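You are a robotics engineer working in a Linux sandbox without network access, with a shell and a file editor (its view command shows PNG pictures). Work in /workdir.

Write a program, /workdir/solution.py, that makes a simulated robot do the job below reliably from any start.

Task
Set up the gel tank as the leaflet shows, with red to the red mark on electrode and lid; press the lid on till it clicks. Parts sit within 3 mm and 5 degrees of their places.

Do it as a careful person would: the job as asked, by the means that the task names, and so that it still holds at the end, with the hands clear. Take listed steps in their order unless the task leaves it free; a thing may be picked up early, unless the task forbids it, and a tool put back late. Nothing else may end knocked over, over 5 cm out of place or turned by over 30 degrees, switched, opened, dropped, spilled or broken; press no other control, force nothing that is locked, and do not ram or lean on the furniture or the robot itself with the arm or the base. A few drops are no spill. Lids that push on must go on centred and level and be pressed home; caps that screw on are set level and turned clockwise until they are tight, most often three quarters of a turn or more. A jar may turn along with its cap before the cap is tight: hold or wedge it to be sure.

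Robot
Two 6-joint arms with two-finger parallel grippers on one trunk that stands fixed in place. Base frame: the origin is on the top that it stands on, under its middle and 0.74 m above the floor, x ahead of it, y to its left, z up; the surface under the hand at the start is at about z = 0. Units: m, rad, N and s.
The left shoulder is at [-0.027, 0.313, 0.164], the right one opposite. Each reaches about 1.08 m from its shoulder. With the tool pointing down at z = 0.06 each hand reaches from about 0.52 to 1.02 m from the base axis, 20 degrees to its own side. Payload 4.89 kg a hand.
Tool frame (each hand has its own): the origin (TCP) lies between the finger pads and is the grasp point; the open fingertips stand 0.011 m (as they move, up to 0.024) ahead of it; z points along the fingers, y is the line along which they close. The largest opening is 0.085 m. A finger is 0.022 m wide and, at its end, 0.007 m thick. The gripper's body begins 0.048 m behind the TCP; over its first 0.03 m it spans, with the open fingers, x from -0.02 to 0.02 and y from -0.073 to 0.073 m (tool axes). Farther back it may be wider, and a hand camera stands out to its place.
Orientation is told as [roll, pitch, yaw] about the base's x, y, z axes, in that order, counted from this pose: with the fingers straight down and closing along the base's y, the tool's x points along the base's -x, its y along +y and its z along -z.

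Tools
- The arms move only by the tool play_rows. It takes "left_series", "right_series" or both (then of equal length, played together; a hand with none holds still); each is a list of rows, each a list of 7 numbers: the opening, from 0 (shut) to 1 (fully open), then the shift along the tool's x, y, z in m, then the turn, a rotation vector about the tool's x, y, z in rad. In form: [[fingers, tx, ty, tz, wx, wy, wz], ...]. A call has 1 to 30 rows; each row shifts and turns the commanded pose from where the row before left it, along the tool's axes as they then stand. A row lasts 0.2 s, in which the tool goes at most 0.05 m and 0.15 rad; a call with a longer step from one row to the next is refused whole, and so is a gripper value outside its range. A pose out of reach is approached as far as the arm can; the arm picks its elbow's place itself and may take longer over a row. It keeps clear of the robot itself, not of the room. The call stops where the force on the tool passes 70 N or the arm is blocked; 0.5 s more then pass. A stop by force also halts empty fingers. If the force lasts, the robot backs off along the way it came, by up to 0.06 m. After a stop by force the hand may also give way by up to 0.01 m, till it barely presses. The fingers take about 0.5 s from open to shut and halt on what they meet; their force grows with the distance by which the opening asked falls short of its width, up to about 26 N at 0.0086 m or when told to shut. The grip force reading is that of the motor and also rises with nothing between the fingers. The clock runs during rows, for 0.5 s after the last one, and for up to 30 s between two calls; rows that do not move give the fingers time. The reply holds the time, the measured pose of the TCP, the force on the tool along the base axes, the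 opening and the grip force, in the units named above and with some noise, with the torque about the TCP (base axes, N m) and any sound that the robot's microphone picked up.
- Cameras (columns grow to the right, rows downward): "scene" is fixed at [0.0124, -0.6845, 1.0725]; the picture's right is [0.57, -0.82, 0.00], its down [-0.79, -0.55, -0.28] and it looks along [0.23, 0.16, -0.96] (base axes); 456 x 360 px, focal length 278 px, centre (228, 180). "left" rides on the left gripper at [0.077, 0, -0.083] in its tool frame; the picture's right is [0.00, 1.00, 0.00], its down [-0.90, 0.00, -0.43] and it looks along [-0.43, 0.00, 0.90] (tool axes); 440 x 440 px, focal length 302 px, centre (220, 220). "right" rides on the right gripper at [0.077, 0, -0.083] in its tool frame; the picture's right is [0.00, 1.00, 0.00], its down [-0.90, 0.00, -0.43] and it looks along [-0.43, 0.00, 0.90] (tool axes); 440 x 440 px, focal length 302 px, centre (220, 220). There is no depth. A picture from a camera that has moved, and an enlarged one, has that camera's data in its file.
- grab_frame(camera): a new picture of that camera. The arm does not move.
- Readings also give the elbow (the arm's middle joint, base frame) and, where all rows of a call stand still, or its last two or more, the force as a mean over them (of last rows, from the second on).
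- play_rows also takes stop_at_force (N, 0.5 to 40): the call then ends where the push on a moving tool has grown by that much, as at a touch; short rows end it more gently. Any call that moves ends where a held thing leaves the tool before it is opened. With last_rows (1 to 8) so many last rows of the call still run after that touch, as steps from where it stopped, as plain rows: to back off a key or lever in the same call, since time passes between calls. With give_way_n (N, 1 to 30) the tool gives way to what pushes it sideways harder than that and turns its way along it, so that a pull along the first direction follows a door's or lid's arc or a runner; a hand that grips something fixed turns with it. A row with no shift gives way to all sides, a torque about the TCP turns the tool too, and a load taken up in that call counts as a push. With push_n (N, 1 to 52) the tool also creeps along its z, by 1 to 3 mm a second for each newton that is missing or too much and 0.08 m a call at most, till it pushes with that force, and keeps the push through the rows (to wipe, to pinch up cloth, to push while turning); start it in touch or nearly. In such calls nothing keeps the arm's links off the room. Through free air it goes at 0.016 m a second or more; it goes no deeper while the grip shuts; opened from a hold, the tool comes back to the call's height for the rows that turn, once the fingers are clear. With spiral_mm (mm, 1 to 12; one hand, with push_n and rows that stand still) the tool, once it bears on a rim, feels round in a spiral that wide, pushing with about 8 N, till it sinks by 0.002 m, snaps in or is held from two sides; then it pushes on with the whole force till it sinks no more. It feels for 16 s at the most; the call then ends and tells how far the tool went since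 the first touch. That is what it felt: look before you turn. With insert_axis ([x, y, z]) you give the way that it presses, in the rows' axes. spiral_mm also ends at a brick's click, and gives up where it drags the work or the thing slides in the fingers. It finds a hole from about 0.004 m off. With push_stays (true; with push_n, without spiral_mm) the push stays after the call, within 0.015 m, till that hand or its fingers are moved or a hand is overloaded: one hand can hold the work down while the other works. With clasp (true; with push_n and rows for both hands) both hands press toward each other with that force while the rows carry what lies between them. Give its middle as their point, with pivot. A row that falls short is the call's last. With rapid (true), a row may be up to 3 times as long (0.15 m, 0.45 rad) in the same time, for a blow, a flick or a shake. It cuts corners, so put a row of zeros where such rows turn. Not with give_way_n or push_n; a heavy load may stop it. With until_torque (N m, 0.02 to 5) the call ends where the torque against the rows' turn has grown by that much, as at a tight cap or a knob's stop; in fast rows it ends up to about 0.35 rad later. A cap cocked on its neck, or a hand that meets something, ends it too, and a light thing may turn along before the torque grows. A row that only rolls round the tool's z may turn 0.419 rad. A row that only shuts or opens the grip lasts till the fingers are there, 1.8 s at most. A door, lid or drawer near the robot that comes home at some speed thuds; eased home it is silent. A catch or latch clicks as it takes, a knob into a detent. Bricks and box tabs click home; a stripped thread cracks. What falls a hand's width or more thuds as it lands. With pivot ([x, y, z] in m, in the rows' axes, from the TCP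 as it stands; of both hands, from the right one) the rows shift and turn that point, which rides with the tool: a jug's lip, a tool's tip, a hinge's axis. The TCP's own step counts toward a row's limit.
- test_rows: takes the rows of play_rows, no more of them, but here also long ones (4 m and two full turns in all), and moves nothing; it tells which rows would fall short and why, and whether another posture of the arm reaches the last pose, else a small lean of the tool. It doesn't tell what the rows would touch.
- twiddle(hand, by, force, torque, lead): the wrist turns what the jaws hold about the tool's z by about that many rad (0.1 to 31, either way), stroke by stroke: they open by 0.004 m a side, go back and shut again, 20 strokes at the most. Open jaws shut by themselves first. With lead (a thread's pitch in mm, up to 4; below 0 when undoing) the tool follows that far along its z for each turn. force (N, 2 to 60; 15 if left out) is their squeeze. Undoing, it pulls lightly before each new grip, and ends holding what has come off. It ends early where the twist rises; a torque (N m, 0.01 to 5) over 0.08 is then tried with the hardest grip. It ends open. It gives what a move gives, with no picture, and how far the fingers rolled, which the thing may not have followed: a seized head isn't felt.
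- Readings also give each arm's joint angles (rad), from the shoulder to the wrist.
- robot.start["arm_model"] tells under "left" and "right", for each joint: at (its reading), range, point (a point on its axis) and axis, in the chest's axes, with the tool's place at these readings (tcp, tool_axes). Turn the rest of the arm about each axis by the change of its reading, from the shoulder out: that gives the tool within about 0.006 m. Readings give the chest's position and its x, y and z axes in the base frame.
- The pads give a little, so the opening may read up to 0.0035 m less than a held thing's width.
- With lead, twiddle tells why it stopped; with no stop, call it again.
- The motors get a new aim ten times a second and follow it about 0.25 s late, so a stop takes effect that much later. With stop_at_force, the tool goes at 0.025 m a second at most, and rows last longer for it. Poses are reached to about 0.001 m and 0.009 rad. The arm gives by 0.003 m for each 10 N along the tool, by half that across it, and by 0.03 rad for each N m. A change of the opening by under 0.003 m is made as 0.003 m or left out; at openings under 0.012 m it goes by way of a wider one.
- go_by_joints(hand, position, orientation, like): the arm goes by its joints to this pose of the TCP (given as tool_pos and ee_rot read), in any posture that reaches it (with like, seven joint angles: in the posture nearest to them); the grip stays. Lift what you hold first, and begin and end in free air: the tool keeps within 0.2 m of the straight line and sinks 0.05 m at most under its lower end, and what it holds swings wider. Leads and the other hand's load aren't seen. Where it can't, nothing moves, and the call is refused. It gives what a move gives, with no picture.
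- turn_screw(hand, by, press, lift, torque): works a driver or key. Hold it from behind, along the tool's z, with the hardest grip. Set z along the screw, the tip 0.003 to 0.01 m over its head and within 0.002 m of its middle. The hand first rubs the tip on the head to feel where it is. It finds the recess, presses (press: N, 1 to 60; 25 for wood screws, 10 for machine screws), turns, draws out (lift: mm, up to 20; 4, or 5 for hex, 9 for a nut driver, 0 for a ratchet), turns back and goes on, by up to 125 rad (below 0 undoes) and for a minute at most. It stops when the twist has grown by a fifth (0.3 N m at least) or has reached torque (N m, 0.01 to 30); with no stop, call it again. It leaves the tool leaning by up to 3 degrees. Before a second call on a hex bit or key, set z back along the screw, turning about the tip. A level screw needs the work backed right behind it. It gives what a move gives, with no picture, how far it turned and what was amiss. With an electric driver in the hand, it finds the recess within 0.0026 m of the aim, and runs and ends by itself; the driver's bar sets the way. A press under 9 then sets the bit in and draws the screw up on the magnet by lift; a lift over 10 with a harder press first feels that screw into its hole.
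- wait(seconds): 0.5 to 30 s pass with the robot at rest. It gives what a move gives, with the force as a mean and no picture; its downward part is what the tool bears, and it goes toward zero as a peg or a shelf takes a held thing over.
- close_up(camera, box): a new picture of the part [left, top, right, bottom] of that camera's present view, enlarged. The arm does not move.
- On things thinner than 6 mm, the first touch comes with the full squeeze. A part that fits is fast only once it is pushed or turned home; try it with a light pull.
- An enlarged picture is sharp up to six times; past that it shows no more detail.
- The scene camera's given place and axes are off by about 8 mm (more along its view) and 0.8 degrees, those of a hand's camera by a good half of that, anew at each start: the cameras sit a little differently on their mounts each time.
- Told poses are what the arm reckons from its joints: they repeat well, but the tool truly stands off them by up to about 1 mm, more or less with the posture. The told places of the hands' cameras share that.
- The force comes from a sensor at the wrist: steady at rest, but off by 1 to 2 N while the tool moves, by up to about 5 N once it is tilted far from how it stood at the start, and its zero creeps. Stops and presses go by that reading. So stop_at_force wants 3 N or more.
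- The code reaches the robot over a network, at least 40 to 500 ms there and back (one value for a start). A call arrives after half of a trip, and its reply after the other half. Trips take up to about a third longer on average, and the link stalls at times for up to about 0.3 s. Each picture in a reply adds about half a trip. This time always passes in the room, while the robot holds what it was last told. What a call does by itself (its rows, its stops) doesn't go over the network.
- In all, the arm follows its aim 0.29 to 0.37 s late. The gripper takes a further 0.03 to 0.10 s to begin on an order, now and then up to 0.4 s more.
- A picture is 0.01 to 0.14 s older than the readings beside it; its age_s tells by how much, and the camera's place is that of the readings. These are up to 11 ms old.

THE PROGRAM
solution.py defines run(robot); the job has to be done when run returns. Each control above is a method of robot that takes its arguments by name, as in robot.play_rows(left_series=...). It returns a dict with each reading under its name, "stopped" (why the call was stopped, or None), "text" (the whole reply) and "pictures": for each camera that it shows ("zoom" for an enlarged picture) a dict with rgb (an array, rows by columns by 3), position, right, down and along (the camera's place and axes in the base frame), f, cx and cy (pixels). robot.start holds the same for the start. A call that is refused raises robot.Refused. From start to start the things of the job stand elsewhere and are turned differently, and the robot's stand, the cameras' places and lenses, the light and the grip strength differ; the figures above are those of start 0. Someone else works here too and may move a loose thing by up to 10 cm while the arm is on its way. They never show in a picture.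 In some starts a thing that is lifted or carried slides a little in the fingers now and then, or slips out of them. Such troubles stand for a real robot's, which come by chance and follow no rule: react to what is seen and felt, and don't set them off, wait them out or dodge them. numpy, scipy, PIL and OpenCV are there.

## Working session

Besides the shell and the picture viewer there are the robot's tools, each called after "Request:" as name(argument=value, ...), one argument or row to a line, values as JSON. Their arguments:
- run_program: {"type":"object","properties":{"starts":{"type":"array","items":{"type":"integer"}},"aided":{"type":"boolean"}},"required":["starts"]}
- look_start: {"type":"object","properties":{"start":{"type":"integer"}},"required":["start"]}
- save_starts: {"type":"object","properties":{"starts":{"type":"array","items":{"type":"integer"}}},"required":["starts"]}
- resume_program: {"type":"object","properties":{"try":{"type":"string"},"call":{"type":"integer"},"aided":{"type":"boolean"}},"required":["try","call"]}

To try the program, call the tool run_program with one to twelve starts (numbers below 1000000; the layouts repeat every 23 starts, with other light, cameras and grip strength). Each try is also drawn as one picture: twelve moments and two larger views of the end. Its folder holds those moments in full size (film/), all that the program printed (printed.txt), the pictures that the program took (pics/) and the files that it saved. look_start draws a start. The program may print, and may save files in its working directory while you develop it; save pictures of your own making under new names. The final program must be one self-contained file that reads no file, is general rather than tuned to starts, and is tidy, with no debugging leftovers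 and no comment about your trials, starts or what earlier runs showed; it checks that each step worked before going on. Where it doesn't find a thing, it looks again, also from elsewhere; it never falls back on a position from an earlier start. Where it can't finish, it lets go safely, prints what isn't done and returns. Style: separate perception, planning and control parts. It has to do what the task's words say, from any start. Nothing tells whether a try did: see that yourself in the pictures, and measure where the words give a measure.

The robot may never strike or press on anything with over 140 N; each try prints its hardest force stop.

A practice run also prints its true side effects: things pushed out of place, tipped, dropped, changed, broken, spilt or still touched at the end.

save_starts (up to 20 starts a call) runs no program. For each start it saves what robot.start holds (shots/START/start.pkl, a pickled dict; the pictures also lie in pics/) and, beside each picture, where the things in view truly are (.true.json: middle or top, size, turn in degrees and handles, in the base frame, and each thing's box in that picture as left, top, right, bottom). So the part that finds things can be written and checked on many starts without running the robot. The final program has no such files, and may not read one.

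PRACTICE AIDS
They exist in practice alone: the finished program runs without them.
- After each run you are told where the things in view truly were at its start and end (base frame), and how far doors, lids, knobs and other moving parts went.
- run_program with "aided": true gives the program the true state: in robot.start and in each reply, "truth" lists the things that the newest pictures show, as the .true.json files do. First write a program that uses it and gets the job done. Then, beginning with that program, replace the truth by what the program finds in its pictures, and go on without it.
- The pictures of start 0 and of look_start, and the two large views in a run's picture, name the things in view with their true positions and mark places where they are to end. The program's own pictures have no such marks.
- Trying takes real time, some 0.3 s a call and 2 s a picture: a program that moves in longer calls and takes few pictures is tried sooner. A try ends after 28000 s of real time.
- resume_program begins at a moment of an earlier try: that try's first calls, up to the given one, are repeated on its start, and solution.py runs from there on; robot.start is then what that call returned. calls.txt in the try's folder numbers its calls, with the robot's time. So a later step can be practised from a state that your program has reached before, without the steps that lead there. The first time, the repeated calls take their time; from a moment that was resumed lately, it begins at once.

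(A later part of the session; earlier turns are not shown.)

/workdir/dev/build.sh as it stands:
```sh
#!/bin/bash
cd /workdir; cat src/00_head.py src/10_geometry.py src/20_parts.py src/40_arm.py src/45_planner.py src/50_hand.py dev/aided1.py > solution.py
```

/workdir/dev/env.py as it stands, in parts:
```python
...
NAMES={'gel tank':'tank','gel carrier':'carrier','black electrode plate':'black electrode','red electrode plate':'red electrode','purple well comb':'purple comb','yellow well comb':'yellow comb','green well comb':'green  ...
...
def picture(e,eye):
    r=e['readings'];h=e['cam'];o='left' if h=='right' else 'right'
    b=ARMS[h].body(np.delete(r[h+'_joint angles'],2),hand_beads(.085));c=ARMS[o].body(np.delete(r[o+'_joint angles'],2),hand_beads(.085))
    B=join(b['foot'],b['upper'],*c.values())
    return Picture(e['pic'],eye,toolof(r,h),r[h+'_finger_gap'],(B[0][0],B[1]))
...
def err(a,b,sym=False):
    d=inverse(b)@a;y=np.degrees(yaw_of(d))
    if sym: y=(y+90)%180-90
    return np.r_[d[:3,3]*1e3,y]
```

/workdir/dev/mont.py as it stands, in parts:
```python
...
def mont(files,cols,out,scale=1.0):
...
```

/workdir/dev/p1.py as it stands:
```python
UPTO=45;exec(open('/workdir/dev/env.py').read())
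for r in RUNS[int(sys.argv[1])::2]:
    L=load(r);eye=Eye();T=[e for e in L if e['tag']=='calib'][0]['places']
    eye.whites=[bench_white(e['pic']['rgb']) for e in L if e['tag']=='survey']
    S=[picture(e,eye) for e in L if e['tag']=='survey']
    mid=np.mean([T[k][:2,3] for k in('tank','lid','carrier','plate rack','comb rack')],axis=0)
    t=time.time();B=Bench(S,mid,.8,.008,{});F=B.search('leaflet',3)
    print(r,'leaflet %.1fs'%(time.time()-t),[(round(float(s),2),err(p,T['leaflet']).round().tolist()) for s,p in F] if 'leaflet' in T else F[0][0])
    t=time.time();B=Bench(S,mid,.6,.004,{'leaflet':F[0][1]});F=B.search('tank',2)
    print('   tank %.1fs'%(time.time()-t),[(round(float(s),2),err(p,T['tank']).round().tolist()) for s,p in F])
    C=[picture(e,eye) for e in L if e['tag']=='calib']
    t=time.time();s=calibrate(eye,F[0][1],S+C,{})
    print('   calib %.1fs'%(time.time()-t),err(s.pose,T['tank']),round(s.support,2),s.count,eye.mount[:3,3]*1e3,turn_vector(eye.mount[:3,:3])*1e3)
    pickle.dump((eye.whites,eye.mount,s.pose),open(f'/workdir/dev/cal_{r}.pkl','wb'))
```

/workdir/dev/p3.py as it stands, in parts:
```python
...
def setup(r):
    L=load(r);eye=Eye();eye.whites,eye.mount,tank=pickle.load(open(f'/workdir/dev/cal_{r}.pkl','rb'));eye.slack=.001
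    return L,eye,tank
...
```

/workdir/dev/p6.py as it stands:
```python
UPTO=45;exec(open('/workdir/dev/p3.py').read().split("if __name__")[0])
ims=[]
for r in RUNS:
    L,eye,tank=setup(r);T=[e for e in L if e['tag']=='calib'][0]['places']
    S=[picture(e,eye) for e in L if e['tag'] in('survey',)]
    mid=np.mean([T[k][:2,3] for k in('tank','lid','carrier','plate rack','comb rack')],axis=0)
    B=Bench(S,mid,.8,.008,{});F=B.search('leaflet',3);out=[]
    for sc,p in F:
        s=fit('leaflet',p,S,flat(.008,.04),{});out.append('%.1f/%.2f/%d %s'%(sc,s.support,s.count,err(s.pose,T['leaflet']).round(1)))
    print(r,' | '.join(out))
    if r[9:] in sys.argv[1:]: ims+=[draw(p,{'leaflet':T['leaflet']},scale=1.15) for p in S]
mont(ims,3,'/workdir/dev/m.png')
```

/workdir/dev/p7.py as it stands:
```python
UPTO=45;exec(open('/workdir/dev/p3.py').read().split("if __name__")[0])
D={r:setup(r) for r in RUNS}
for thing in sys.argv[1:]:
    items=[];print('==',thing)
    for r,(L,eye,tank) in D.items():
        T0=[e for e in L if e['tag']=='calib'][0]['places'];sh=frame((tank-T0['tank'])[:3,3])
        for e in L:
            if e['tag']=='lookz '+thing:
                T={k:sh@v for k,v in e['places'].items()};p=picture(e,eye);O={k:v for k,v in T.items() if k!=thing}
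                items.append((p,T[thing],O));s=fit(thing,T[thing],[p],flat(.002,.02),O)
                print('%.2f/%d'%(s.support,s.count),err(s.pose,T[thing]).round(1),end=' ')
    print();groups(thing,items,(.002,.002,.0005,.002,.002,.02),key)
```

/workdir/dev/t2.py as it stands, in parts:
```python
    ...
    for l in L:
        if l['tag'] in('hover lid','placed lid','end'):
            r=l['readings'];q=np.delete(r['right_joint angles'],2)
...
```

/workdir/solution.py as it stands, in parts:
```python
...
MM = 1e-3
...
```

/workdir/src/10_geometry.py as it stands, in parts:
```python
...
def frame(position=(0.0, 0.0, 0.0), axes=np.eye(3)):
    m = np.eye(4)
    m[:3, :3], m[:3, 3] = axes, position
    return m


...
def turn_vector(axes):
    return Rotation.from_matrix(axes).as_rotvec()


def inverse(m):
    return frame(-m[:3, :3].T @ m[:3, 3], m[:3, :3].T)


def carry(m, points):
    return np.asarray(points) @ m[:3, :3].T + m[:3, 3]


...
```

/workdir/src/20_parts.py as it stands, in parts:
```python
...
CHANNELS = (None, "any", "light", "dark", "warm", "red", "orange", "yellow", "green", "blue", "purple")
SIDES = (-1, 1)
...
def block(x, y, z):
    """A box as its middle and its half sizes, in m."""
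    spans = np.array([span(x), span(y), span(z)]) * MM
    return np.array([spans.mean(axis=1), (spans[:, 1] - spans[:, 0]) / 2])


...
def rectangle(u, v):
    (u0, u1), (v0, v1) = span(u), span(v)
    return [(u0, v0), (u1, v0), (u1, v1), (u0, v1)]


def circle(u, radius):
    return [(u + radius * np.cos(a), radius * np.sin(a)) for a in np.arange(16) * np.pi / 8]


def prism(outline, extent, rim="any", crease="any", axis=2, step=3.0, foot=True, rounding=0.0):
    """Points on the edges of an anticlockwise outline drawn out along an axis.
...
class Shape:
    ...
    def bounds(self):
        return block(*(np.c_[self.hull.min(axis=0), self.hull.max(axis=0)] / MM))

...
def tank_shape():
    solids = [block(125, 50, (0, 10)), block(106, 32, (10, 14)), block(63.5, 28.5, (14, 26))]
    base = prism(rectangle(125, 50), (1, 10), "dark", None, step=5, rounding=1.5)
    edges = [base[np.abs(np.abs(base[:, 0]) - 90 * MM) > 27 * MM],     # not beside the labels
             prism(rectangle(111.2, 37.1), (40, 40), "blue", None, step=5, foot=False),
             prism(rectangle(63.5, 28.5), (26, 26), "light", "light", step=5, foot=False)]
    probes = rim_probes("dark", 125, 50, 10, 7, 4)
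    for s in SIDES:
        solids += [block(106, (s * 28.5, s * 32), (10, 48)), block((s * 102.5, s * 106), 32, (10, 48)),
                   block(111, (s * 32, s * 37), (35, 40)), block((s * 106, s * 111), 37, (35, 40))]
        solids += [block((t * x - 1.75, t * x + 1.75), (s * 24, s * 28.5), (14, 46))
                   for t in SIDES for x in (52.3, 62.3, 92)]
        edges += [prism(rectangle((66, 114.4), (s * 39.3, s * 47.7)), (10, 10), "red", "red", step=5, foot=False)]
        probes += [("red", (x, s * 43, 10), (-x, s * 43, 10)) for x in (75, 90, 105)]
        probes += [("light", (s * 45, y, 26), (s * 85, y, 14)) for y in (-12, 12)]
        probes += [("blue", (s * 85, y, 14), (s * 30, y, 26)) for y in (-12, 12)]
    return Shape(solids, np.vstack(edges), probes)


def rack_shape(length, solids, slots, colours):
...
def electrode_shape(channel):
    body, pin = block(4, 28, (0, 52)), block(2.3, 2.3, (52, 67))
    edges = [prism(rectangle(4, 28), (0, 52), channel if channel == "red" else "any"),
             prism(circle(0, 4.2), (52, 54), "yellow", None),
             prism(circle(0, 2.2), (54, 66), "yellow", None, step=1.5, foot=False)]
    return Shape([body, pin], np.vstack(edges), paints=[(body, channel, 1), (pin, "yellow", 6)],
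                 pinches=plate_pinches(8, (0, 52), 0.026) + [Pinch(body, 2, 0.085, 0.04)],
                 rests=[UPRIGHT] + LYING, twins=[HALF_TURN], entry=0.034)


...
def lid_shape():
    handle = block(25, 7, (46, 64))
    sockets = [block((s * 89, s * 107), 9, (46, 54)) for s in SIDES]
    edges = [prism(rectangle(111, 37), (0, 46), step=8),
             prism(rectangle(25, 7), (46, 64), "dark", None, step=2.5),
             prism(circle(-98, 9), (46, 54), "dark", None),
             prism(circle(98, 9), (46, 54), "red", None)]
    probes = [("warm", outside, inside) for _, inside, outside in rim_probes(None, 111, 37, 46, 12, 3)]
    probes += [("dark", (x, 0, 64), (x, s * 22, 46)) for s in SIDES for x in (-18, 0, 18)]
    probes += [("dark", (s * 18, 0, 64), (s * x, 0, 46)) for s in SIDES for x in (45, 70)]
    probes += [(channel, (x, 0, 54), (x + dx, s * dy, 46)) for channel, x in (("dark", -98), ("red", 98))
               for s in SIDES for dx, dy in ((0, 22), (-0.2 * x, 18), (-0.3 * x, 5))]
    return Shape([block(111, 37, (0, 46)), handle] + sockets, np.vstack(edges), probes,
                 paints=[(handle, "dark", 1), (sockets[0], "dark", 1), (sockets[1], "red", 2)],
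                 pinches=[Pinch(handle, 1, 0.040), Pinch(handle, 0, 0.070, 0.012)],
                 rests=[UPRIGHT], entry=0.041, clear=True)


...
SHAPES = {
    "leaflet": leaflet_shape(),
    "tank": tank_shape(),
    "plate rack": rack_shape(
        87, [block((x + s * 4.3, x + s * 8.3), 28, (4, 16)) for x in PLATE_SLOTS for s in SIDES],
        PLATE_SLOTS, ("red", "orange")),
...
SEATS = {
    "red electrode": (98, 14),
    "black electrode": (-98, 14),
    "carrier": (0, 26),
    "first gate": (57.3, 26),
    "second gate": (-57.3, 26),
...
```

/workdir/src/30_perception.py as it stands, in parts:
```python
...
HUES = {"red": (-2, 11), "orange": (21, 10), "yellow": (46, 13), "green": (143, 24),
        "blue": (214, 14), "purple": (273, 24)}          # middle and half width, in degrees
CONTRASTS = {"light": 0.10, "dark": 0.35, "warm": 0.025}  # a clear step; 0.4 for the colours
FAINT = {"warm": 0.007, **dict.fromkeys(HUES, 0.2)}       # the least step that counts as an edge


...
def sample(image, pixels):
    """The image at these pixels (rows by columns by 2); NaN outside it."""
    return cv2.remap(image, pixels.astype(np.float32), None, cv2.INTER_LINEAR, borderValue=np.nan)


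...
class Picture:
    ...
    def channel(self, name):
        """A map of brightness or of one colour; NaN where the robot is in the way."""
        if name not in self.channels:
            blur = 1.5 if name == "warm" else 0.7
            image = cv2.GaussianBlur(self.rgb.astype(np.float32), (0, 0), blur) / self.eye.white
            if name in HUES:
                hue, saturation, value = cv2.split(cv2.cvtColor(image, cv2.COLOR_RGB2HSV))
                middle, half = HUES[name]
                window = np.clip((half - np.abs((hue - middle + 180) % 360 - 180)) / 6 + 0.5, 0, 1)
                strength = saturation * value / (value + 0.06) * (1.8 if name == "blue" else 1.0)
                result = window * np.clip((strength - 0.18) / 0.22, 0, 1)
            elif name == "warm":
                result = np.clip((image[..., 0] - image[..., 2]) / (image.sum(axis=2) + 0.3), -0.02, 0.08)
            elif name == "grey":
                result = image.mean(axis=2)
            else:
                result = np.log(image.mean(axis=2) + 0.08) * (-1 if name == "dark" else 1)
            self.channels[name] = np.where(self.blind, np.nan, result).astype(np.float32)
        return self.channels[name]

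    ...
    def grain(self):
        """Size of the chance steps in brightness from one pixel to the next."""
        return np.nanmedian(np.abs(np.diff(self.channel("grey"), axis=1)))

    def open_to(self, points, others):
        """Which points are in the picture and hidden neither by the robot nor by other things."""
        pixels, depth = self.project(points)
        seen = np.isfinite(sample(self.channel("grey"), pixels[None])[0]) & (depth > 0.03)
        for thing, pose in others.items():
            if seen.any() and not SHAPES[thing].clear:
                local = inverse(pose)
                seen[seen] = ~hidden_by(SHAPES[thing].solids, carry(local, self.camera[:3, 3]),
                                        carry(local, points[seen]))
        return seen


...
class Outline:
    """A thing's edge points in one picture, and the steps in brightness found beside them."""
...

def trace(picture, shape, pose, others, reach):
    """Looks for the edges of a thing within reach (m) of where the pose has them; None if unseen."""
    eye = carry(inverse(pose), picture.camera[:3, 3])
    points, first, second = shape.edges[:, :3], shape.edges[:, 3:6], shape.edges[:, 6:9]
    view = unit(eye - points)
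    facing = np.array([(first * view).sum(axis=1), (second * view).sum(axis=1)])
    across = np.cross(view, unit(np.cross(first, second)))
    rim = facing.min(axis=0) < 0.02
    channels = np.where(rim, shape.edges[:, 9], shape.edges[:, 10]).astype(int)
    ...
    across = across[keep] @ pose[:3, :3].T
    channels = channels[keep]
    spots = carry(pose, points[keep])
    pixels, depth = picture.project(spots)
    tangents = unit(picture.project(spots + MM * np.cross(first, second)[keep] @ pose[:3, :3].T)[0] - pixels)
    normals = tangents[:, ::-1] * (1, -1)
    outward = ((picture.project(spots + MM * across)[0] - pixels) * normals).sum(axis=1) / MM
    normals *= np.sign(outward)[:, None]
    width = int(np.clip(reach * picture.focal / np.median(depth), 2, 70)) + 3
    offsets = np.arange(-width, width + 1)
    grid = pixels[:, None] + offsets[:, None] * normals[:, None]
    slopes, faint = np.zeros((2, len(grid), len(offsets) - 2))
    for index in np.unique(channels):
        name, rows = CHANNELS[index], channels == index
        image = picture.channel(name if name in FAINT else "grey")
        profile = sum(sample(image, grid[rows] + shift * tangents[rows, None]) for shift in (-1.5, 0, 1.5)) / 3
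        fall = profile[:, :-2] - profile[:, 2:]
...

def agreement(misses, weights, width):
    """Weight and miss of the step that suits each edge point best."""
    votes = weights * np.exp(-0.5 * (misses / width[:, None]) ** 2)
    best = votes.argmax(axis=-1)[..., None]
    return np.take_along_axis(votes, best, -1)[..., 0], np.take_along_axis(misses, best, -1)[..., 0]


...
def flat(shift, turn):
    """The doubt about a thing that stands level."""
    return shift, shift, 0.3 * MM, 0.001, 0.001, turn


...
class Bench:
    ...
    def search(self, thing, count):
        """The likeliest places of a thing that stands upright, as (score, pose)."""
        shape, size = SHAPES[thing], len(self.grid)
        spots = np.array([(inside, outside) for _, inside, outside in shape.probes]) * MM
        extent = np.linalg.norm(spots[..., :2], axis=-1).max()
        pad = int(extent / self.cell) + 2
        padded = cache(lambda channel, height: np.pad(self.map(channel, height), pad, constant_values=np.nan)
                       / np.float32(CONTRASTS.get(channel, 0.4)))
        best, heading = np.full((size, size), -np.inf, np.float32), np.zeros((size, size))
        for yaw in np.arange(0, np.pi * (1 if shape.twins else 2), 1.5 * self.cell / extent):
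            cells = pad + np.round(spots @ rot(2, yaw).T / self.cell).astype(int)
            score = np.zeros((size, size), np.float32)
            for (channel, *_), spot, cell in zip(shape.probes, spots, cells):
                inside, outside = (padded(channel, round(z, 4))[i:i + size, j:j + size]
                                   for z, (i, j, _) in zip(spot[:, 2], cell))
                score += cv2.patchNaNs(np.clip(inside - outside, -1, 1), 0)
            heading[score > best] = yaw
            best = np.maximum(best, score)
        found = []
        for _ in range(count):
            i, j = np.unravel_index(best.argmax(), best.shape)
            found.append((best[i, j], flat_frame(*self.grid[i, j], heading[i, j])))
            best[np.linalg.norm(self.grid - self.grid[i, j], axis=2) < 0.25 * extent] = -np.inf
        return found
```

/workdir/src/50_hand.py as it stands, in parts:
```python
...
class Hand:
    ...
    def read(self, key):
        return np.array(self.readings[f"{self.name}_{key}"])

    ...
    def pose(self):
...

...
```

```bash
cd /workdir && python3 - <<'EOF'
s=open('src/30_perception.py').read()
a=s.index("    width = int(np.clip(reach * picture.focal");b=s.index("def agreement(")
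s=s[:a]+'''    reach = int(np.clip(reach * picture.focal / np.median(depth), 2, 70))
    return Outline(points[keep], pixels, normals, across * np.abs(outward)[:, None],
                   np.hypot(0.6, 0.3 * MM * outward), *steps_beside(picture, pixels, normals, channels, reach))


'''+s[b:]
a=s.index("def trace(")
s=s[:a]+'''def steps_beside(picture, pixels, normals, channels, reach):
    """Offsets and weights of the five best steps along each normal at which its channel falls."""
    offsets = np.arange(-reach - 3, reach + 4)
    grid = pixels[:, None] + offsets[:, None] * normals[:, None]
    sideways = 1.5 * normals[:, None, ::-1] * (1, -1)

    def profiles(channel, rows):
        return sum(sample(picture.channel(channel), grid[rows] + k * sideways[rows]) for k in (-1, 0, 1)) / 3

    colours = profiles("colour", slice(None))
    slopes = np.sqrt(((colours[:, 1:-3] - colours[:, 3:-1]) ** 2).mean(axis=2))
    before, here, after = slopes[:, :-2], slopes[:, 1:-1], slopes[:, 2:]
    strength = here / (0.025 * (colours[:, 3:-3].mean(axis=2) + 0.08) + 2.5 * picture.grain)
    weights = np.where((here > before) & (here >= after), strength ** 3 / (1 + strength ** 3), 0)
    for name in set(CHANNELS[index] for index in channels) - {"any"}:
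        rows = channels == CHANNELS.index(name)
        profile = profiles(name, rows)
        fall = np.nan_to_num(profile[:, :-6] - profile[:, 6:]) / CONTRASTS.get(name, 0.5)
        weights[rows] *= np.clip(2 * fall, 0, 1)
    places = offsets[3:-3] + np.where(weights > 0, (after - before) / (4 * here - 2 * (before + after) + 1e-9), 0)
    best = np.argsort(-weights * (1 + 0.01 * np.nan_to_num(strength)), axis=1)[:, :5]
    return np.take_along_axis(places, best, axis=1), np.take_along_axis(weights, best, axis=1)


'''+s[a:]
s=s.replace('''FAINT = {"warm": 0.007, **dict.fromkeys(HUES, 0.2)}       # the least step that counts as an edge
''','')
s=s.replace("# a clear step; 0.4 for the colours","# a clear step; 0.5 for the hues").replace("CONTRASTS.get(channel, 0.4)","CONTRASTS.get(channel, 0.5)")
s=s.replace('''            elif name == "grey":
                result = image.mean(axis=2)
''','''            elif name == "colour":
                result = image
''')
s=s.replace('''            self.channels[name] = np.where(self.blind, np.nan, result).astype(np.float32)
''','''            result[self.blind] = np.nan
            self.channels[name] = result.astype(np.float32)
''')
s=s.replace('''np.nanmedian(np.abs(np.diff(self.channel("grey"), axis=1)))''','''np.nanmedian(np.abs(np.diff(self.channel("colour"), axis=1)))''')
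s=s.replace('''sample(self.channel("grey"), pixels[None])''','''sample(self.channel("light"), pixels[None])''')
s=s.replace('''cv2.INTER_LINEAR, borderValue=np.nan)''','''cv2.INTER_LINEAR, borderValue=(np.nan,) * 4)''')
open('src/30_perception.py','w').write(s)
s=open('src/20_parts.py').read()
s=s.replace('''prism(circle(0, 4.2), (52, 54), "yellow", None)''','''prism(circle(0, 3.8), (52, 53.5), "yellow", None)''').replace('''prism(circle(0, 2.2), (54, 66), "yellow", None, step=1.5, foot=False)''','''prism(circle(0, 2), (54, 65.5), "yellow", None, step=2, foot=False)''')
open('src/20_parts.py','w').write(s)
EOF
export OMP_NUM_THREADS=1 OPENBLAS_NUM_THREADS=1;  (python3 dev/p1.py 0 > /tmp/a.txt 2>&1 & python3 dev/p1.py 1 > /tmp/b.txt 2>&1; wait); cat /tmp/a.txt /tmp/b.txt | grep -v "leaflet\|tank"; python3 dev/p3.py calib; python3 dev/p6.py 12 | cut -c1-70; python3 dev/p7.py "red electrode" "black electrode" "first gate" "purple comb" carrier lid| cut -c1-250
```

```text
   calib 0.5s [ 0.01  2.14 -0.37 -0.19] 0.86 1364 [ 1.12 -0.77  4.61] [-6.81  0.36 -8.16]
   calib 0.4s [ 0.57 -0.82  1.11  0.43] 0.85 968 [-1.84 -1.9  -1.02] [-4.48 -4.13  0.4 ]
   calib 0.4s [0.93 1.22 0.9  0.26] 0.9 1060 [-3.56  0.63  2.64] [ 3.21  3.59 -1.27]
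   calib 0.5s [ 1.53  0.13 -0.19  0.09] 0.82 1191 [-3.61 -0.46  8.37] [-4.64 -5.57  0.92]
   calib 0.4s [ 0.35  1.83 -0.07 -0.05] 0.82 1045 [ 1.07 -2.38 -2.97] [-3.66 -3.07 -7.57]
   calib 0.4s [  1.25   0.97   0.16 179.63] 0.77 1218 [-1.68  1.67  2.03] [-3.75 -4.14 -0.64]
   calib 0.5s [ 0.4   1.19 -0.33  0.3 ] 0.86 1193 [-2.23  1.85 -7.03] [ 3.8   6.5  -6.01]
   calib 0.5s [-0.85 -0.31 -0.47 -0.4 ] 0.88 1275 [ 0.62 -1.69  5.47] [-0.51 -0.12 -7.88]
   calib 0.5s [-0.22 -0.4  -0.46  0.54] 0.86 1196 [ 0.05  0.7  15.37] [ 1.29  2.44 -3.82]
   calib 0.5s [ 0.51 -2.05 -0.09 -0.18] 0.86 1177 [0.81 0.15 2.57] [-1.01  2.3  -3.93]
   calib 0.5s [-0.57  1.17 -0.27  0.16] 0.82 1338 [-1.82  0.88  2.47] [-2.49 -2.97  2.1 ]
   calib 0.5s [-1.2  -1.28  0.34  0.13] 0.89 1070 [-0.03  0.69  6.16] [ 4.72 -0.79  5.75]
   calib 0.4s [-0.47 -1.   -0.18  0.07] 0.83 1053 [-1.18 -3.06  5.6 ] [-0.72  0.24  5.08]
   calib 0.5s [ 1.45  0.01  0.47 -0.46] 0.87 1266 [ 0.86 -3.43  3.84] [-6.16  2.16  3.23]
('blue x111.2 z40.0', 'rim0') 381 vote 0.96 res -0.07 +- 0.30
('blue x111.2 z40.0', 'rim1') 519 vote 0.88 res -0.11 +- 0.78
('blue y37.1 z40.0', 'rim0') 1205 vote 0.94 res -0.08 +- 0.39
('blue y37.1 z40.0', 'rim1') 1392 vote 0.96 res 0.03 +- 0.52
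('dark x125.0 y50.0', 'rim0') 41 vote 0.99 res 0.05 +- 0.25
('dark x125.0 z10.0', 'rim0') 462 vote 0.99 res 0.08 +- 0.12
('dark x125.0 z10.0', 'rim1') 680 vote 0.95 res 0.08 +- 0.34
('dark y50.0 z1.0', 'rim0') 400 vote 0.97 res -0.06 +- 0.29
('dark y50.0 z1.0', 'rim1') 114 vote 0.95 res -0.14 +- 0.23
('dark y50.0 z10.0', 'rim0') 864 vote 0.99 res 0.02 +- 0.17
('dark y50.0 z10.0', 'rim1') 716 vote 0.96 res 0.04 +- 0.31
('light x63.5 z26.0', 'crease') 178 vote 0.99 res 0.09 +- 0.20
('light x63.5 z26.0', 'rim0') 260 vote 0.92 res 0.07 +- 0.26
('light x63.5 z26.0', 'rim1') 299 vote 0.93 res 0.09 +- 0.22
('light y28.5 z26.0', 'rim0') 667 vote 0.99 res 0.03 +- 0.19
('light y28.5 z26.0', 'rim1') 578 vote 0.96 res -0.23 +- 0.29
('red x114.4 z10.0', 'rim0') 62 vote 0.75 res -0.08 +- 0.73
('red x114.4 z10.0', 'rim1') 99 vote 0.78 res 0.90 +- 0.97
('red x66.0 z10.0', 'crease') 110 vote 0.79 res -0.66 +- 0.92
('red x66.0 z10.0', 'rim0') 35 vote 0.92 res -0.51 +- 0.67
('red y39.3 z10.0', 'crease') 96 vote 0.67 res -0.26 +- 0.60
('red y39.3 z10.0', 'rim0') 230 vote 0.75 res -0.66 +- 0.99
('red y39.3 z10.0', 'rim1') 40 vote 0.78 res 0.63 +- 0.94
('red y47.7 z10.0', 'crease') 200 vote 0.79 res -0.13 +- 0.88
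('red y47.7 z10.0', 'rim0') 308 vote 0.72 res -0.26 +- 0.68
('red y47.7 z10.0', 'rim1') 123 vote 0.19 res 0.17 +- 0.67
011_start0 17.9/0.68/139 [3.8 1.6 0.2 0.6] | 12.1/0.21/106 [227.6 202.
010_start1 17.1/0.77/151 [-1.6  1.4  0.1  0.1] | 13.1/0.12/35 [ -24.3 
011_start2 20.8/0.39/122 [-1.7  1.7 -0.1 -1.1] | 13.9/0.42/114 [  2.2 
011_start3 19.9/0.63/162 [ 0.5  1.5  0.3 -0.2] | 14.8/0.39/36 [  5.  1
011_start4 18.2/0.88/140 [-0.5  2.8  0.   0.3] | 13.1/0.22/32 [ 20.6 2
011_start5 15.2/0.78/119 [ 0.5  1.5  0.1 -0.3] | 10.9/0.09/87 [-169.9 
010_start6 19.6/0.16/68 [  -7.3  191.    -0.  -177.6] | 19.2/0.48/158 
011_start7 17.2/0.47/188 [3.2 0.6 0.2 0.1] | 10.7/0.06/54 [-400.  -174
011_start8 15.6/0.90/104 [1.2 2.4 0.  0.1] | 13.9/0.24/39 [ -0.6  98.6
011_start9 16.2/0.67/178 [1.2 2.  0.4 0.1] | 11.2/0.56/169 [85.3  2.2 
011_start10 18.1/0.50/149 [ 3.8  0.9 -0.2  0.7] | 13.2/0.18/53 [ 50.  
011_start11 19.1/0.62/149 [-0.5  1.6  0.1 -0.1] | 12.2/0.24/57 [-15.2 
011_start12 12.9/0.84/73 [3.  1.9 0.  0.2] | 10.3/0.79/65 [79.3  2.2  
011_start13 16.3/0.50/150 [-3.5  4.2 -0.1  0.3] | 12.9/0.05/60 [ -4.1 
== red electrode
0.90/58 [-1.1  0.5  0.  -0. ] 0.82/69 [0.1 0.3 0.  0. ] 0.86/61 [0.2 0.3 0.  0.2] 0.78/66 [ 0.4 -0.1  0.   0.1] 0.84/67 [ 0.3 -0.   0.   0.1] 0.80/67 [-0.9 -1.1  0.   0.1] 0.75/67 [-0.6 -1.1 -0.  -0.1] 0.83/65 [-0.2  0.8  0.  -0. ] 0.82/72 [ 0.  -0.5
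('red x4.0 z52.0', 'rim0') 532 vote 0.95 res 0.06 +- 0.08
('red y28.0 z52.0', 'crease') 36 vote 0.87 res 0.28 +- 0.07
('red y28.0 z52.0', 'rim1') 36 vote 1.00 res -0.05 +- 0.07
('yellow round z52', 'rim1') 45 vote 0.69 res -0.87 +- 0.20
('yellow round z54', 'rim0') 60 vote 0.82 res -0.21 +- 0.18
('yellow round z54', 'rim1') 33 vote 0.89 res -0.14 +- 0.21
('yellow x2.0', 'rim0') 67 vote 0.73 res -0.07 +- 0.79
== black electrode
0.90/65 [-0.9  0.3 -0.   0.1] 0.92/67 [ 0.8  0.1 -0.  -0. ] 0.82/67 [ 0.1 -0.1 -0.   0.1] 0.89/65 [ 1.  -0.2 -0.  -0.2] 0.90/67 [ 0.7 -0.2  0.   0.2] 0.89/68 [-1.1 -0.4  0.  -0.2] 0.76/55 [-0.7 -1.1  0.  -0.1] 0.88/59 [-0.2  0.5  0.  -0. ] 0.87/70 [ 
('any x4.0 y28.0', 'rim0') 34 vote 0.97 res 0.04 +- 0.17
('any x4.0 z52.0', 'rim0') 532 vote 0.95 res 0.01 +- 0.16
('any y28.0 z52.0', 'crease') 39 vote 0.65 res 0.28 +- 0.07
('any y28.0 z52.0', 'rim1') 39 vote 0.99 res -0.07 +- 0.07
('yellow round z52', 'rim1') 52 vote 0.93 res -0.12 +- 0.26
('yellow round z54', 'rim0') 38 vote 0.98 res -0.15 +- 0.13
('yellow round z54', 'rim1') 42 vote 0.98 res -0.08 +- 0.11
('yellow x2.0', 'rim0') 80 vote 0.80 res 0.07 +- 0.69
== first gate
0.95/44 [-1.1  0.3  0.  -0. ] 0.98/47 [-0.2  0.1 -0.  -0. ] 0.97/44 [-0.   0.1  0.   0.2] 0.97/47 [-0.1 -0.1  0.   0.1] 0.82/47 [-0.2  0.   0.   0.1] 0.93/47 [-0.5 -0.3  0.   0. ] 0.93/47 [-0.7 -1.2  0.  -0.1] 0.96/47 [-0.   0.4  0.  -0. ] 0.98/47 [-
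('orange x3.0 z42.0', 'rim0') 532 vote 0.97 res 0.08 +- 0.13
('orange y28.0 z42.0', 'crease') 36 vote 0.88 res 0.19 +- 0.12
('orange y28.0 z42.0', 'rim1') 36 vote 1.00 res 0.04 +- 0.06
== purple comb
0.98/44 [-0.6  0.4 -0.   0. ] 0.98/44 [ 0.1 -0.1  0.   0.1] 0.94/47 [-0.   0.2 -0.   0.2] 0.96/47 [-0.1  0.4  0.   0.1] 0.95/47 [-1.  -0.2 -0.   0.2] 0.90/47 [-0.2  0.  -0.   0. ] 0.97/47 [-0.   0.3 -0.  -0. ] 0.95/47 [-0.3  0.4 -0.   0.2] 0.95/47 [-
('purple x2.5 z44.0', 'rim0') 494 vote 0.99 res 0.02 +- 0.14
('purple y28.0 z44.0', 'crease') 39 vote 0.91 res -0.06 +- 0.14
('purple y28.0 z44.0', 'rim1') 39 vote 0.99 res -0.07 +- 0.09
== carrier
0.91/216 [0.3 1.2 0.2 0.3] 0.76/264 [-0.1  0.   0.1 -0.5] 0.91/212 [-0.4  0.1  0.3 -0. ] 0.85/299 [0.2 0.  0.2 0. ] 0.84/269 [ 0.1 -0.5  0.4  0.4] 0.84/209 [-0.7 -0.3  0.4 -0.5] 0.86/219 [ 1.4 -1.2  0.1  0.2] 0.84/256 [ 0.6 -0.1  0.2  0.4] 0.79/260 [
('any round z34', 'crease') 87 vote 0.76 res -0.14 +- 0.27
('any round z34', 'rim0') 87 vote 0.98 res 0.06 +- 0.16
('any x2.8 z33.0', 'crease') 56 vote 0.93 res -0.34 +- 0.40
('any x2.8 z33.0', 'rim0') 44 vote 0.96 res 0.21 +- 0.21
('any x23.0 z36.0', 'crease') 61 vote 0.81 res 0.22 +- 0.18
('any x25.2 z33.0', 'crease') 44 vote 0.96 res -0.20 +- 0.24
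('any x33.0 z36.0', 'crease') 56 vote 0.83 res 0.02 +- 0.28
('any x5.0 z36.0', 'crease') 108 vote 0.82 res 0.09 +- 0.39
('any x50.0 y23.0', 'rim0') 48 vote 0.50 res -0.03 +- 0.26
('any x50.0 z0.0', 'rim0') 133 vote 0.96 res -0.22 +- 0.15
('any x50.0 z36.0', 'crease') 40 vote 0.81 res 0.21 +- 0.32
('any x50.0 z4.0', 'crease') 150 vote 0.90 res 0.39 +- 0.28
('any x50.0 z4.0', 'rim0') 85 vote 0.98 res 0.10 +- 0.09
('any x50.0 z4.0', 'rim1') 168 vote 0.92 res 0.03 +- 0.14
('any y23.0 z28.5', 'crease') 112 vote 0.85 res -0.03 +- 0.35
('any y23.0 z36.0', 'crease') 442 vote 0.89 res -0.08 +- 0.19
('any y23.0 z36.0', 'rim0') 32 vote 0.98 res -0.16 +- 0.06
('any y23.0 z4.0', 'rim0') 698 vote 0.91 res 0.05 +- 0.22
('any y23.0 z4.0', 'rim1') 66 vote 0.92 res 0.01 +- 0.30
('any y28.0 z0.0', 'rim0') 61 vote 0.98 res -0.10 +- 0.07
('any y28.0 z28.5', 'rim0') 84 vote 0.87 res -0.04 +- 0.34
('any y28.0 z36.0', 'crease') 32 vote 0.90 res 0.02 +- 0.13
('any y28.0 z36.0', 'rim0') 400 vote 0.97 res 0.01 +- 0.07
('any y28.0 z36.0', 'rim1') 36 vote 0.99 res -0.08 +- 0.09
== lid
0.86/141 [1.1 0.9 0.1 0.3] 0.78/141 [ 0.4 -0.4  0.1  0.6] 0.70/138 [-0.3  0.9 -0.  -0.2] 0.78/140 [ 0.4 -0.5  0.1  0.1] 0.81/150 [0.7 0.7 0.1 0.3] 0.72/152 [0.9 0.5 0.  0.3] 0.78/137 [ 0.4 -0.3  0.1 -0.5] 0.78/141 [0.2 0.4 0.1 0.2] 0.84/151 [-0.9  0.
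('any x111.0 z46.0', 'crease') 63 vote 0.78 res 0.14 +- 0.40
('any x111.0 z46.0', 'rim0') 54 vote 0.79 res 0.08 +- 0.29
('any y37.0 z46.0', 'rim0') 486 vote 0.72 res 0.03 +- 0.43
('dark round z54', 'rim0') 57 vote 0.99 res 0.00 +- 0.21
('dark round z54', 'rim1') 60 vote 0.89 res 0.73 +- 0.27
('dark x25.0 y7.0', 'rim0') 146 vote 0.95 res -0.41 +- 0.18
('dark x25.0 z46.0', 'rim1') 78 vote 0.88 res -0.67 +- 0.28
('dark x25.0 z64.0', 'rim1') 78 vote 0.77 res -1.07 +- 0.20
('dark y7.0 z64.0', 'rim0') 520 vote 0.99 res -0.14 +- 0.14
('dark y9.0', 'rim0') 59 vote 0.98 res -0.30 +- 0.15
('red round z54', 'rim0') 114 vote 0.99 res 0.08 +- 0.18
```

```bash
cd /workdir && python3 - <<'EOF'
s=open('src/20_parts.py').read()
s=s.replace('''        edges += [prism(rectangle((66, 114.4), (s * 39.3, s * 47.7)), (10, 10), "red", "red", step=5, foot=False)]
''','')
s=s.replace('''    return Shape(solids, np.vstack(edges), probes)

''','''    labels = [(block((67, 113), (s * 40, s * 47), (10, 10.5)), "red", 1) for s in SIDES]
    return Shape(solids, np.vstack(edges), probes, 12, labels)

''')
s=s.replace('''prism(rectangle(25, 7), (46, 64), "dark", None, step=2.5)''','''prism(rectangle(24.8, 7), (46, 64), "dark", None, step=2.5, rounding=1.8)''')
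s=s.replace('''prism(circle(-98, 9), (46, 54), "dark", None)''','''prism(circle(-98, 8.8), (46, 56), "dark", None)''').replace('''prism(circle(98, 9), (46, 54), "red", None)''','''prism(circle(98, 8.8), (46, 56), "red", None)''')
s=s.replace('''sockets = [block((s * 89, s * 107), 9, (46, 54)) for s in SIDES]''','''sockets = [block((s * 91, s * 105), 7, (46, 56)) for s in SIDES]''')
open('src/20_parts.py','w').write(s)
EOF
export OMP_NUM_THREADS=1 OPENBLAS_NUM_THREADS=1;  (python3 dev/p1.py 0 > /tmp/a.txt 2>&1 & python3 dev/p1.py 1 > /tmp/b.txt 2>&1; wait); cat /tmp/a.txt /tmp/b.txt | grep -v "leaflet\|tank"; python3 dev/p7.py lid| cut -c1-250
cat > dev/p8.py <<'EOF'
UPTO=45;exec(open('/workdir/dev/p3.py').read().split("if __name__")[0])
R=defaultdict(list)
for r in RUNS:
    L,eye,tank=setup(r);T0=[e for e in L if e['tag']=='calib'][0]['places'];sh=frame((tank-T0['tank'])[:3,3])
    tags={e['tag']:e for e in L}
    for thing in SEATS:
        if 'hoverz '+thing not in tags: continue
        e=tags['lookz '+thing];T={k:sh@v for k,v in e['places'].items()};O={k:v for k,v in T.items() if k!=thing}
        s=fit(thing,T[thing],[picture(e,eye)],flat(.002,.02),O)
        g=picture(tags['gripped '+thing],eye);inh=inverse(g.tool)@s.pose
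        P=[picture(tags[k+thing],eye) for k in('hover ','hoverz ')];guess=P[0].tool@inh
        O={k:sh@v for k,v in tags['hover '+thing]['places'].items()};O['tank']=tank
        sp=(.001,.0007,.005,.006,.02,.006) if thing in('carrier','lid') else (.0007,.001,.005,.02,.006,.006)
        h=fit(thing,guess,P[:1] if thing in('carrier','lid') else P,sp,O,guess[:3,:3])
        d=inverse(guess)@h.pose;mid=SHAPES[thing].bounds[0]
        tr=[t for t in tags['hover '+thing]['truth'] if NAMES.get(t['name'],'gate') in thing and np.linalg.norm(t['centre']-carry(guess,mid))<.03]
        tz=(tr[0]['centre'][2]-carry(guess,mid)[2])*1e3 if tr else np.nan
        k=fit('tank',tank,P[:1],flat(.001,.005),{**{k:v for k,v in O.items() if k!='tank'},thing:h.pose})
        ctr=(inverse(P[0].tool)@h.pose@frame(mid))[1,3]*1e3
        R[thing].append(np.r_[h.support,h.count,(carry(d,mid)-mid)*1e3,np.degrees(turn_vector(d[:3,:3])),tz,ctr,k.support,k.count,err(k.pose,tank)])
for k,v in R.items():
    v=np.array(v);v[:,4]-=v[:,8];print(k,'sup cnt dx dy dz-tz rx ry rz tz ctr | tank sup cnt dx dy dz yaw');print(np.nanmean(v,0));print(np.nanstd(v,0),'minsup',v[:,0].min().round(2),v[:,10].min().round(2))
    if k in sys.argv[1:]: print(v)
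EOF
python3 dev/p8.py "first gate" lid
```

```text
   calib 0.5s [-0.01  2.18 -0.25 -0.12] 0.9 1162 [ 1.08 -0.69  4.44] [-6.58  0.57 -8.51]
   calib 0.4s [ 0.62 -0.83  0.78  0.36] 0.89 834 [-1.53 -1.94 -0.71] [-4.19 -5.14  1.69]
   calib 0.4s [0.87 1.22 0.93 0.28] 0.92 926 [-3.51  0.65  2.7 ] [ 3.41  3.39 -1.4 ]
   calib 0.4s [ 1.49  0.19 -0.16  0.16] 0.86 1022 [-3.69 -0.27  8.4 ] [-4.21 -5.33  0.94]
   calib 0.4s [ 0.34  1.9  -0.07 -0.01] 0.88 896 [ 0.99 -2.16 -3.07] [-3.3  -2.88 -7.66]
   calib 0.4s [  1.25   0.97   0.16 179.63] 0.91 1030 [-1.68  1.67  2.03] [-3.75 -4.14 -0.64]
   calib 0.4s [ 0.35  1.15 -0.39  0.26] 0.91 1025 [-2.2   2.04 -6.98] [ 4.26  6.38 -6.04]
   calib 0.4s [-0.88 -0.31 -0.21 -0.39] 0.92 1088 [ 0.42 -1.68  5.27] [-0.7   0.43 -7.28]
   calib 0.4s [-0.25 -0.4  -0.65  0.57] 0.91 1020 [ 0.07  0.59 15.58] [ 1.12  2.38 -4.05]
   calib 0.4s [ 0.5  -2.06 -0.06 -0.18] 0.92 1028 [0.84 0.22 2.5 ] [-0.9  2.1 -4. ]
   calib 0.4s [-0.58  1.17 -0.15  0.19] 0.87 1141 [-1.7   0.98  2.3 ] [-2.28 -3.41  2.08]
   calib 0.4s [-1.2  -1.28  0.24  0.13] 0.92 919 [0.01 0.64 6.22] [ 4.73 -0.81  5.88]
   calib 0.4s [-0.46 -0.98 -0.09  0.11] 0.89 893 [-1.27 -3.05  5.55] [-0.74  0.55  4.83]
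   calib 0.4s [ 1.43  0.02  0.39 -0.47] 0.9 1095 [ 0.93 -3.65  3.91] [-6.67  1.96  3.38]
== lid
0.93/149 [0.9 0.9 0.1 0.3] 0.86/150 [ 0.5 -0.4 -0.   0.5] 0.77/146 [-0.1  0.9 -0.1 -0.2] 0.86/149 [ 0.5 -0.4  0.1  0.1] 0.88/166 [ 1.   0.8 -0.   0.4] 0.79/163 [ 1.   0.5 -0.1  0.3] 0.86/146 [ 0.3 -0.3  0.2 -0.5] 0.86/149 [0.3 0.5 0.  0.2] 0.91/163 [
('any x111.0 z46.0', 'crease') 63 vote 0.79 res 0.03 +- 0.39
('any x111.0 z46.0', 'rim0') 54 vote 0.79 res 0.01 +- 0.36
('any x111.0 z46.0', 'rim1') 54 vote 0.82 res 0.21 +- 0.52
('any y37.0 z46.0', 'rim0') 487 vote 0.72 res 0.06 +- 0.43
('dark round z46', 'rim1') 60 vote 0.99 res 0.04 +- 0.20
('dark round z56', 'rim0') 57 vote 0.99 res -0.02 +- 0.22
('dark round z56', 'rim1') 60 vote 0.99 res -0.14 +- 0.13
('dark x24.8 y7.0', 'rim0') 176 vote 0.98 res -0.22 +- 0.11
('dark x24.8 z46.0', 'rim1') 64 vote 0.99 res -0.09 +- 0.17
('dark x24.8 z64.0', 'rim1') 78 vote 1.00 res 0.03 +- 0.13
('dark y7.0 z64.0', 'rim0') 494 vote 1.00 res -0.08 +- 0.09
('dark y8.8', 'rim0') 60 vote 1.00 res -0.10 +- 0.12
('red round z56', 'rim0') 114 vote 0.98 res 0.18 +- 0.20
red electrode sup cnt dx dy dz-tz rx ry rz tz ctr | tank sup cnt dx dy dz yaw
[  0.71  86.31  -0.16   0.07   0.12  -0.03  -0.04   0.07  -1.1    0.39   0.89 116.23  -0.17  -0.18  -0.    -0.02]
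[ 0.05 28.63  1.13  0.65  1.11  0.44  0.08  0.13  2.13  0.7   0.04 21.73  0.3   0.3   0.11  0.06] minsup 0.64 0.83
black electrode sup cnt dx dy dz-tz rx ry rz tz ctr | tank sup cnt dx dy dz yaw
[  0.73  96.5   -0.14  -0.2    0.12   0.03   0.03   0.12  -0.53   0.35   0.88 106.21   0.18  -0.05   0.01  -0.02]
[ 0.14 19.15  1.29  0.87  0.91  0.5   0.12  0.13  1.83  1.12  0.03 12.97  0.23  0.45  0.14  0.08] minsup 0.33 0.81
carrier sup cnt dx dy dz-tz rx ry rz tz ctr | tank sup cnt dx dy dz yaw
[  0.76 291.5   -0.19   0.19   0.82   0.01   0.04   0.03  -0.57   0.18   0.77  72.92  -0.16  -0.15  -0.13  -0.  ]
[ 0.12 44.66  0.92  1.06  0.73  0.08  0.25  0.19  1.2   1.18  0.11 24.    0.45  0.35  0.16  0.08] minsup 0.52 0.59
first gate sup cnt dx dy dz-tz rx ry rz tz ctr | tank sup cnt dx dy dz yaw
[ 0.91 59.64 -0.2  -0.04  0.24 -0.   -0.05  0.   -0.74  0.24  0.82 87.21 -0.19 -0.29 -0.03  0.  ]
[ 0.08 19.87  0.68  0.69  1.31  0.61  0.06  0.08  1.31  0.69  0.05 28.54  0.34  0.53  0.11  0.11] minsup 0.66 0.74
[[  0.9   31.    -1.25   1.17   1.17   0.26  -0.12  -0.12   0.39   0.27   0.82  81.    -0.3   -0.21   0.09  -0.08]
 [  0.97  78.    -0.48   0.05  -0.36  -0.33  -0.08   0.05   0.11  -0.56   0.74  76.    -0.07  -0.58  -0.02   0.09]
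 [  0.98  28.    -0.19   0.07   1.26  -0.02  -0.02  -0.01  -0.7    0.74   0.82 133.    -0.48  -1.74   0.01   0.14]
 [  0.95  71.    -0.55  -0.88  -1.23  -0.6   -0.02   0.06   0.76  -0.54   0.87  86.    -0.37  -0.45  -0.24  -0.18]
 [  0.86  74.     0.58  -0.43   3.84  -0.91  -0.02  -0.1   -0.53  -1.     0.85  76.    -0.03  -0.18   0.03  -0.18]
 [  0.96  71.    -1.41  -0.78   0.26  -0.5   -0.15   0.16   0.43   0.27   0.79  75.    -0.22  -0.49   0.01   0.06]
 [  0.66  40.    -0.03  -0.95  -0.46   0.51  -0.     0.06  -0.34   1.     0.79  36.    -0.5    0.14  -0.09   0.05]
 [  0.95  70.     0.67   0.39  -0.25   0.77  -0.01   0.07  -3.97   0.04   0.83  76.     0.21  -0.13   0.1    0.06]
 [  0.88  86.    -0.1    0.69  -1.68  -0.51  -0.02   0.01   0.38   1.33   0.84  79.     0.56  -0.64  -0.13   0.08]
 [  0.93  74.    -0.32   0.32   0.11  -0.57  -0.05   0.03  -0.54   1.05   0.97  83.    -0.5    0.35  -0.07  -0.01]
 [  0.96  68.    -0.46   0.42   0.47   0.78  -0.14  -0.04  -0.66  -0.65   0.8   76.     0.09   0.18   0.17   0.  ]
 [  0.87  38.     0.2   -1.15  -0.11   1.2    0.02   0.02  -2.57   0.8    0.8   82.    -0.41  -0.28   0.03  -0.01]
 [  0.93  74.     1.19   0.76  -0.84  -0.31   0.04  -0.13  -2.52   0.21   0.77  99.     0.08  -0.57  -0.1   -0.15]
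 [  0.87  32.    -0.63  -0.24   1.23   0.16  -0.06  -0.05  -0.59   0.45   0.81 163.    -0.73   0.53  -0.21   0.15]]
second gate sup cnt dx dy dz-tz rx ry rz tz ctr | tank sup cnt dx dy dz yaw
[ 0.9  49.62 -0.3  -0.08  0.06  0.12 -0.03  0.03 -0.31  0.35  0.77 65.92  0.03 -0.16  0.01 -0.05]
[ 0.07 23.4   0.82  0.79  1.09  0.52  0.07  0.15  1.25  0.72  0.09 29.14  0.31  0.36  0.03  0.11] minsup 0.7 0.64
purple comb sup cnt dx dy dz-tz rx ry rz tz ctr | tank sup cnt dx dy dz yaw
[ 0.86 46.83  0.14 -0.12  0.03 -0.01  0.01  0.02 -2.48  0.33  0.85 60.17 -0.13 -0.31  0.04 -0.05]
[ 0.07 11.9   0.78  0.44  1.79  0.43  0.05  0.08  3.7   0.66  0.04 20.37  0.39  0.38  0.07  0.13] minsup 0.7 0.78
yellow comb sup cnt dx dy dz-tz rx ry rz tz ctr | tank sup cnt dx dy dz yaw
[ 0.85 45.83  0.05 -0.1  -0.14  0.09  0.02  0.06  0.02  0.39  0.85 62.42 -0.12 -0.14  0.07 -0.  ]
[ 0.09 11.15  0.93  0.56  1.12  0.35  0.08  0.05  0.57  0.8   0.03 17.75  0.33  0.4   0.15  0.14] minsup 0.63 0.79
green comb sup cnt dx dy dz-tz rx ry rz tz ctr | tank sup cnt dx dy dz yaw
[ 0.85 43.    0.09 -0.07  0.34  0.02  0.02  0.05 -0.32  0.27  0.86 47.54 -0.1  -0.18  0.05 -0.  ]
[ 0.05 12.75  0.7   0.54  2.23  0.29  0.07  0.08  1.13  0.69  0.06 19.39  0.33  0.42  0.09  0.15] minsup 0.73 0.75
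lid sup cnt dx dy dz-tz rx ry rz tz ctr | tank sup cnt dx dy dz yaw
[  0.73  72.92   0.27  -0.01  -0.11   0.    -0.04   0.02  -1.1    0.47   0.72 149.62  -0.05  -0.07  -0.15  -0.05]
[ 0.24 12.42  1.02  1.49  0.65  0.08  0.36  0.17  2.57  0.97  0.17 15.76  0.33  0.61  0.11  0.13] minsup 0.15 0.17
[[  0.8   71.     0.07   1.96  -0.14  -0.11  -0.01  -0.21   0.46   1.34   0.83 148.     0.27  -0.12  -0.19  -0.  ]
 [  0.78  64.    -0.28   0.2    0.38   0.03  -0.27  -0.1   -0.67   1.09   0.6  148.    -0.    -1.15  -0.17  -0.07]
 [  0.79  69.     0.33  -2.12  -0.69  -0.     0.06   0.2    0.56   0.39   0.77 155.     0.06   0.39  -0.2   -0.34]
 [  0.87  61.     1.17   0.25   0.81   0.01   0.16  -0.04  -0.55  -0.74   0.82 146.     0.24  -0.35  -0.1   -0.24]
 [  0.78  84.     0.88  -2.21   0.34   0.12  -0.04  -0.29  -0.49   1.41   0.85 144.     0.18   0.16  -0.12   0.02]
 [  0.15 103.     0.64  -0.27  -0.97   0.08   1.01   0.06   1.97   0.76   0.17 126.    -1.     1.62   0.12   0.04]
 [  0.86  63.    -1.5    0.62   0.09  -0.03  -0.     0.19  -0.13  -0.67   0.81 148.    -0.07  -0.35  -0.1   -0.1 ]
 [  0.82  68.     1.88   0.28  -1.47  -0.    -0.1   -0.02   0.75  -0.78   0.83 152.     0.32  -0.36  -0.3   -0.01]
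 [  0.76  89.     0.07  -2.83   0.38   0.07  -0.3   -0.01  -6.67   1.26   0.78 142.    -0.07  -0.05  -0.13  -0.02]
 [  0.88  58.     1.76   1.24   0.32  -0.08  -0.54  -0.     0.25   0.23   0.73 145.    -0.     0.17  -0.02   0.11]
 [  0.22  67.    -1.7    1.31    nan  -0.13  -0.45  -0.12    nan   2.39   0.81 155.    -0.2   -0.18  -0.25  -0.01]
 [  0.87  69.     0.26   1.9    0.24  -0.     0.02   0.24  -2.65  -0.71   0.7  198.    -0.39  -0.35  -0.12  -0.16]
 [  0.86  82.    -0.03  -0.5   -0.66   0.1   -0.01   0.32  -6.04   0.1    0.73 138.    -0.    -0.39  -0.34   0.12]]
```

```bash
cd /workdir && export OMP_NUM_THREADS=1 OPENBLAS_NUM_THREADS=1; cat > dev/p9.py <<'EOF'
exec(open('/workdir/dev/p8.py').read().split("for k,v in R.items()")[0].replace("R[thing].append(","R[r].append("))
for k,v in R.items(): print(k,np.array(v)[:,9])
L,eye,tank=setup('011_start5');ims=[picture(e,eye).rgb[...,::-1] for e in L if e['tag'] in('lookz lid','gripped lid','hover lid')]
L,eye,tank=setup('011_start11');ims+=[picture(e,eye).rgb[...,::-1] for e in L if e['tag'] in('lookz lid','gripped lid','hover lid')]
mont(ims,3,'/workdir/dev/m.png',.8)
EOF
python3 dev/p9.py
```

```text
011_start0 [ 0.22  0.35 -1.04  0.27 -0.25  0.66  0.81  0.47  1.34]
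010_start1 [-0.19 -0.76  0.37 -0.56]
011_start2 [0.75 0.47 0.42 0.74 0.75 0.58 0.44 0.44 1.09]
011_start3 [-0.1  -0.29 -0.54 -0.17  0.15 -0.07 -0.27  0.39]
011_start4 [ 1.19  0.68 -0.95 -1.   -0.68 -1.02 -1.14 -0.92 -0.74]
011_start5 [0.12 0.12 1.42 0.27 0.33 0.47 0.05 0.18 1.41]
010_start6 [1.61 1.41 0.56 1.   1.73 0.65 1.65 0.69 0.76]
011_start7 [-0.08  0.15  1.21  0.04  0.03  0.06  0.29 -0.09 -0.67]
011_start8 [ 1.29  3.67  1.5   1.33  1.29  1.25  1.04  1.3  -0.78]
011_start9 [0.01 1.37 1.05 0.99 1.1  1.1  1.44 1.26]
011_start10 [-1.11 -0.94  0.55 -0.65 -0.85 -0.89 -1.02 -1.01  0.23]
011_start11 [ 0.69  0.67 -0.76  0.8   0.37  0.55  0.83  0.36  2.39]
011_start12 [ 0.29  0.29  0.21  0.48  0.39  0.36 -0.71]
011_start13 [ 0.36 -0.92 -2.44  0.45  0.54  0.7   0.53  0.1 ]
```

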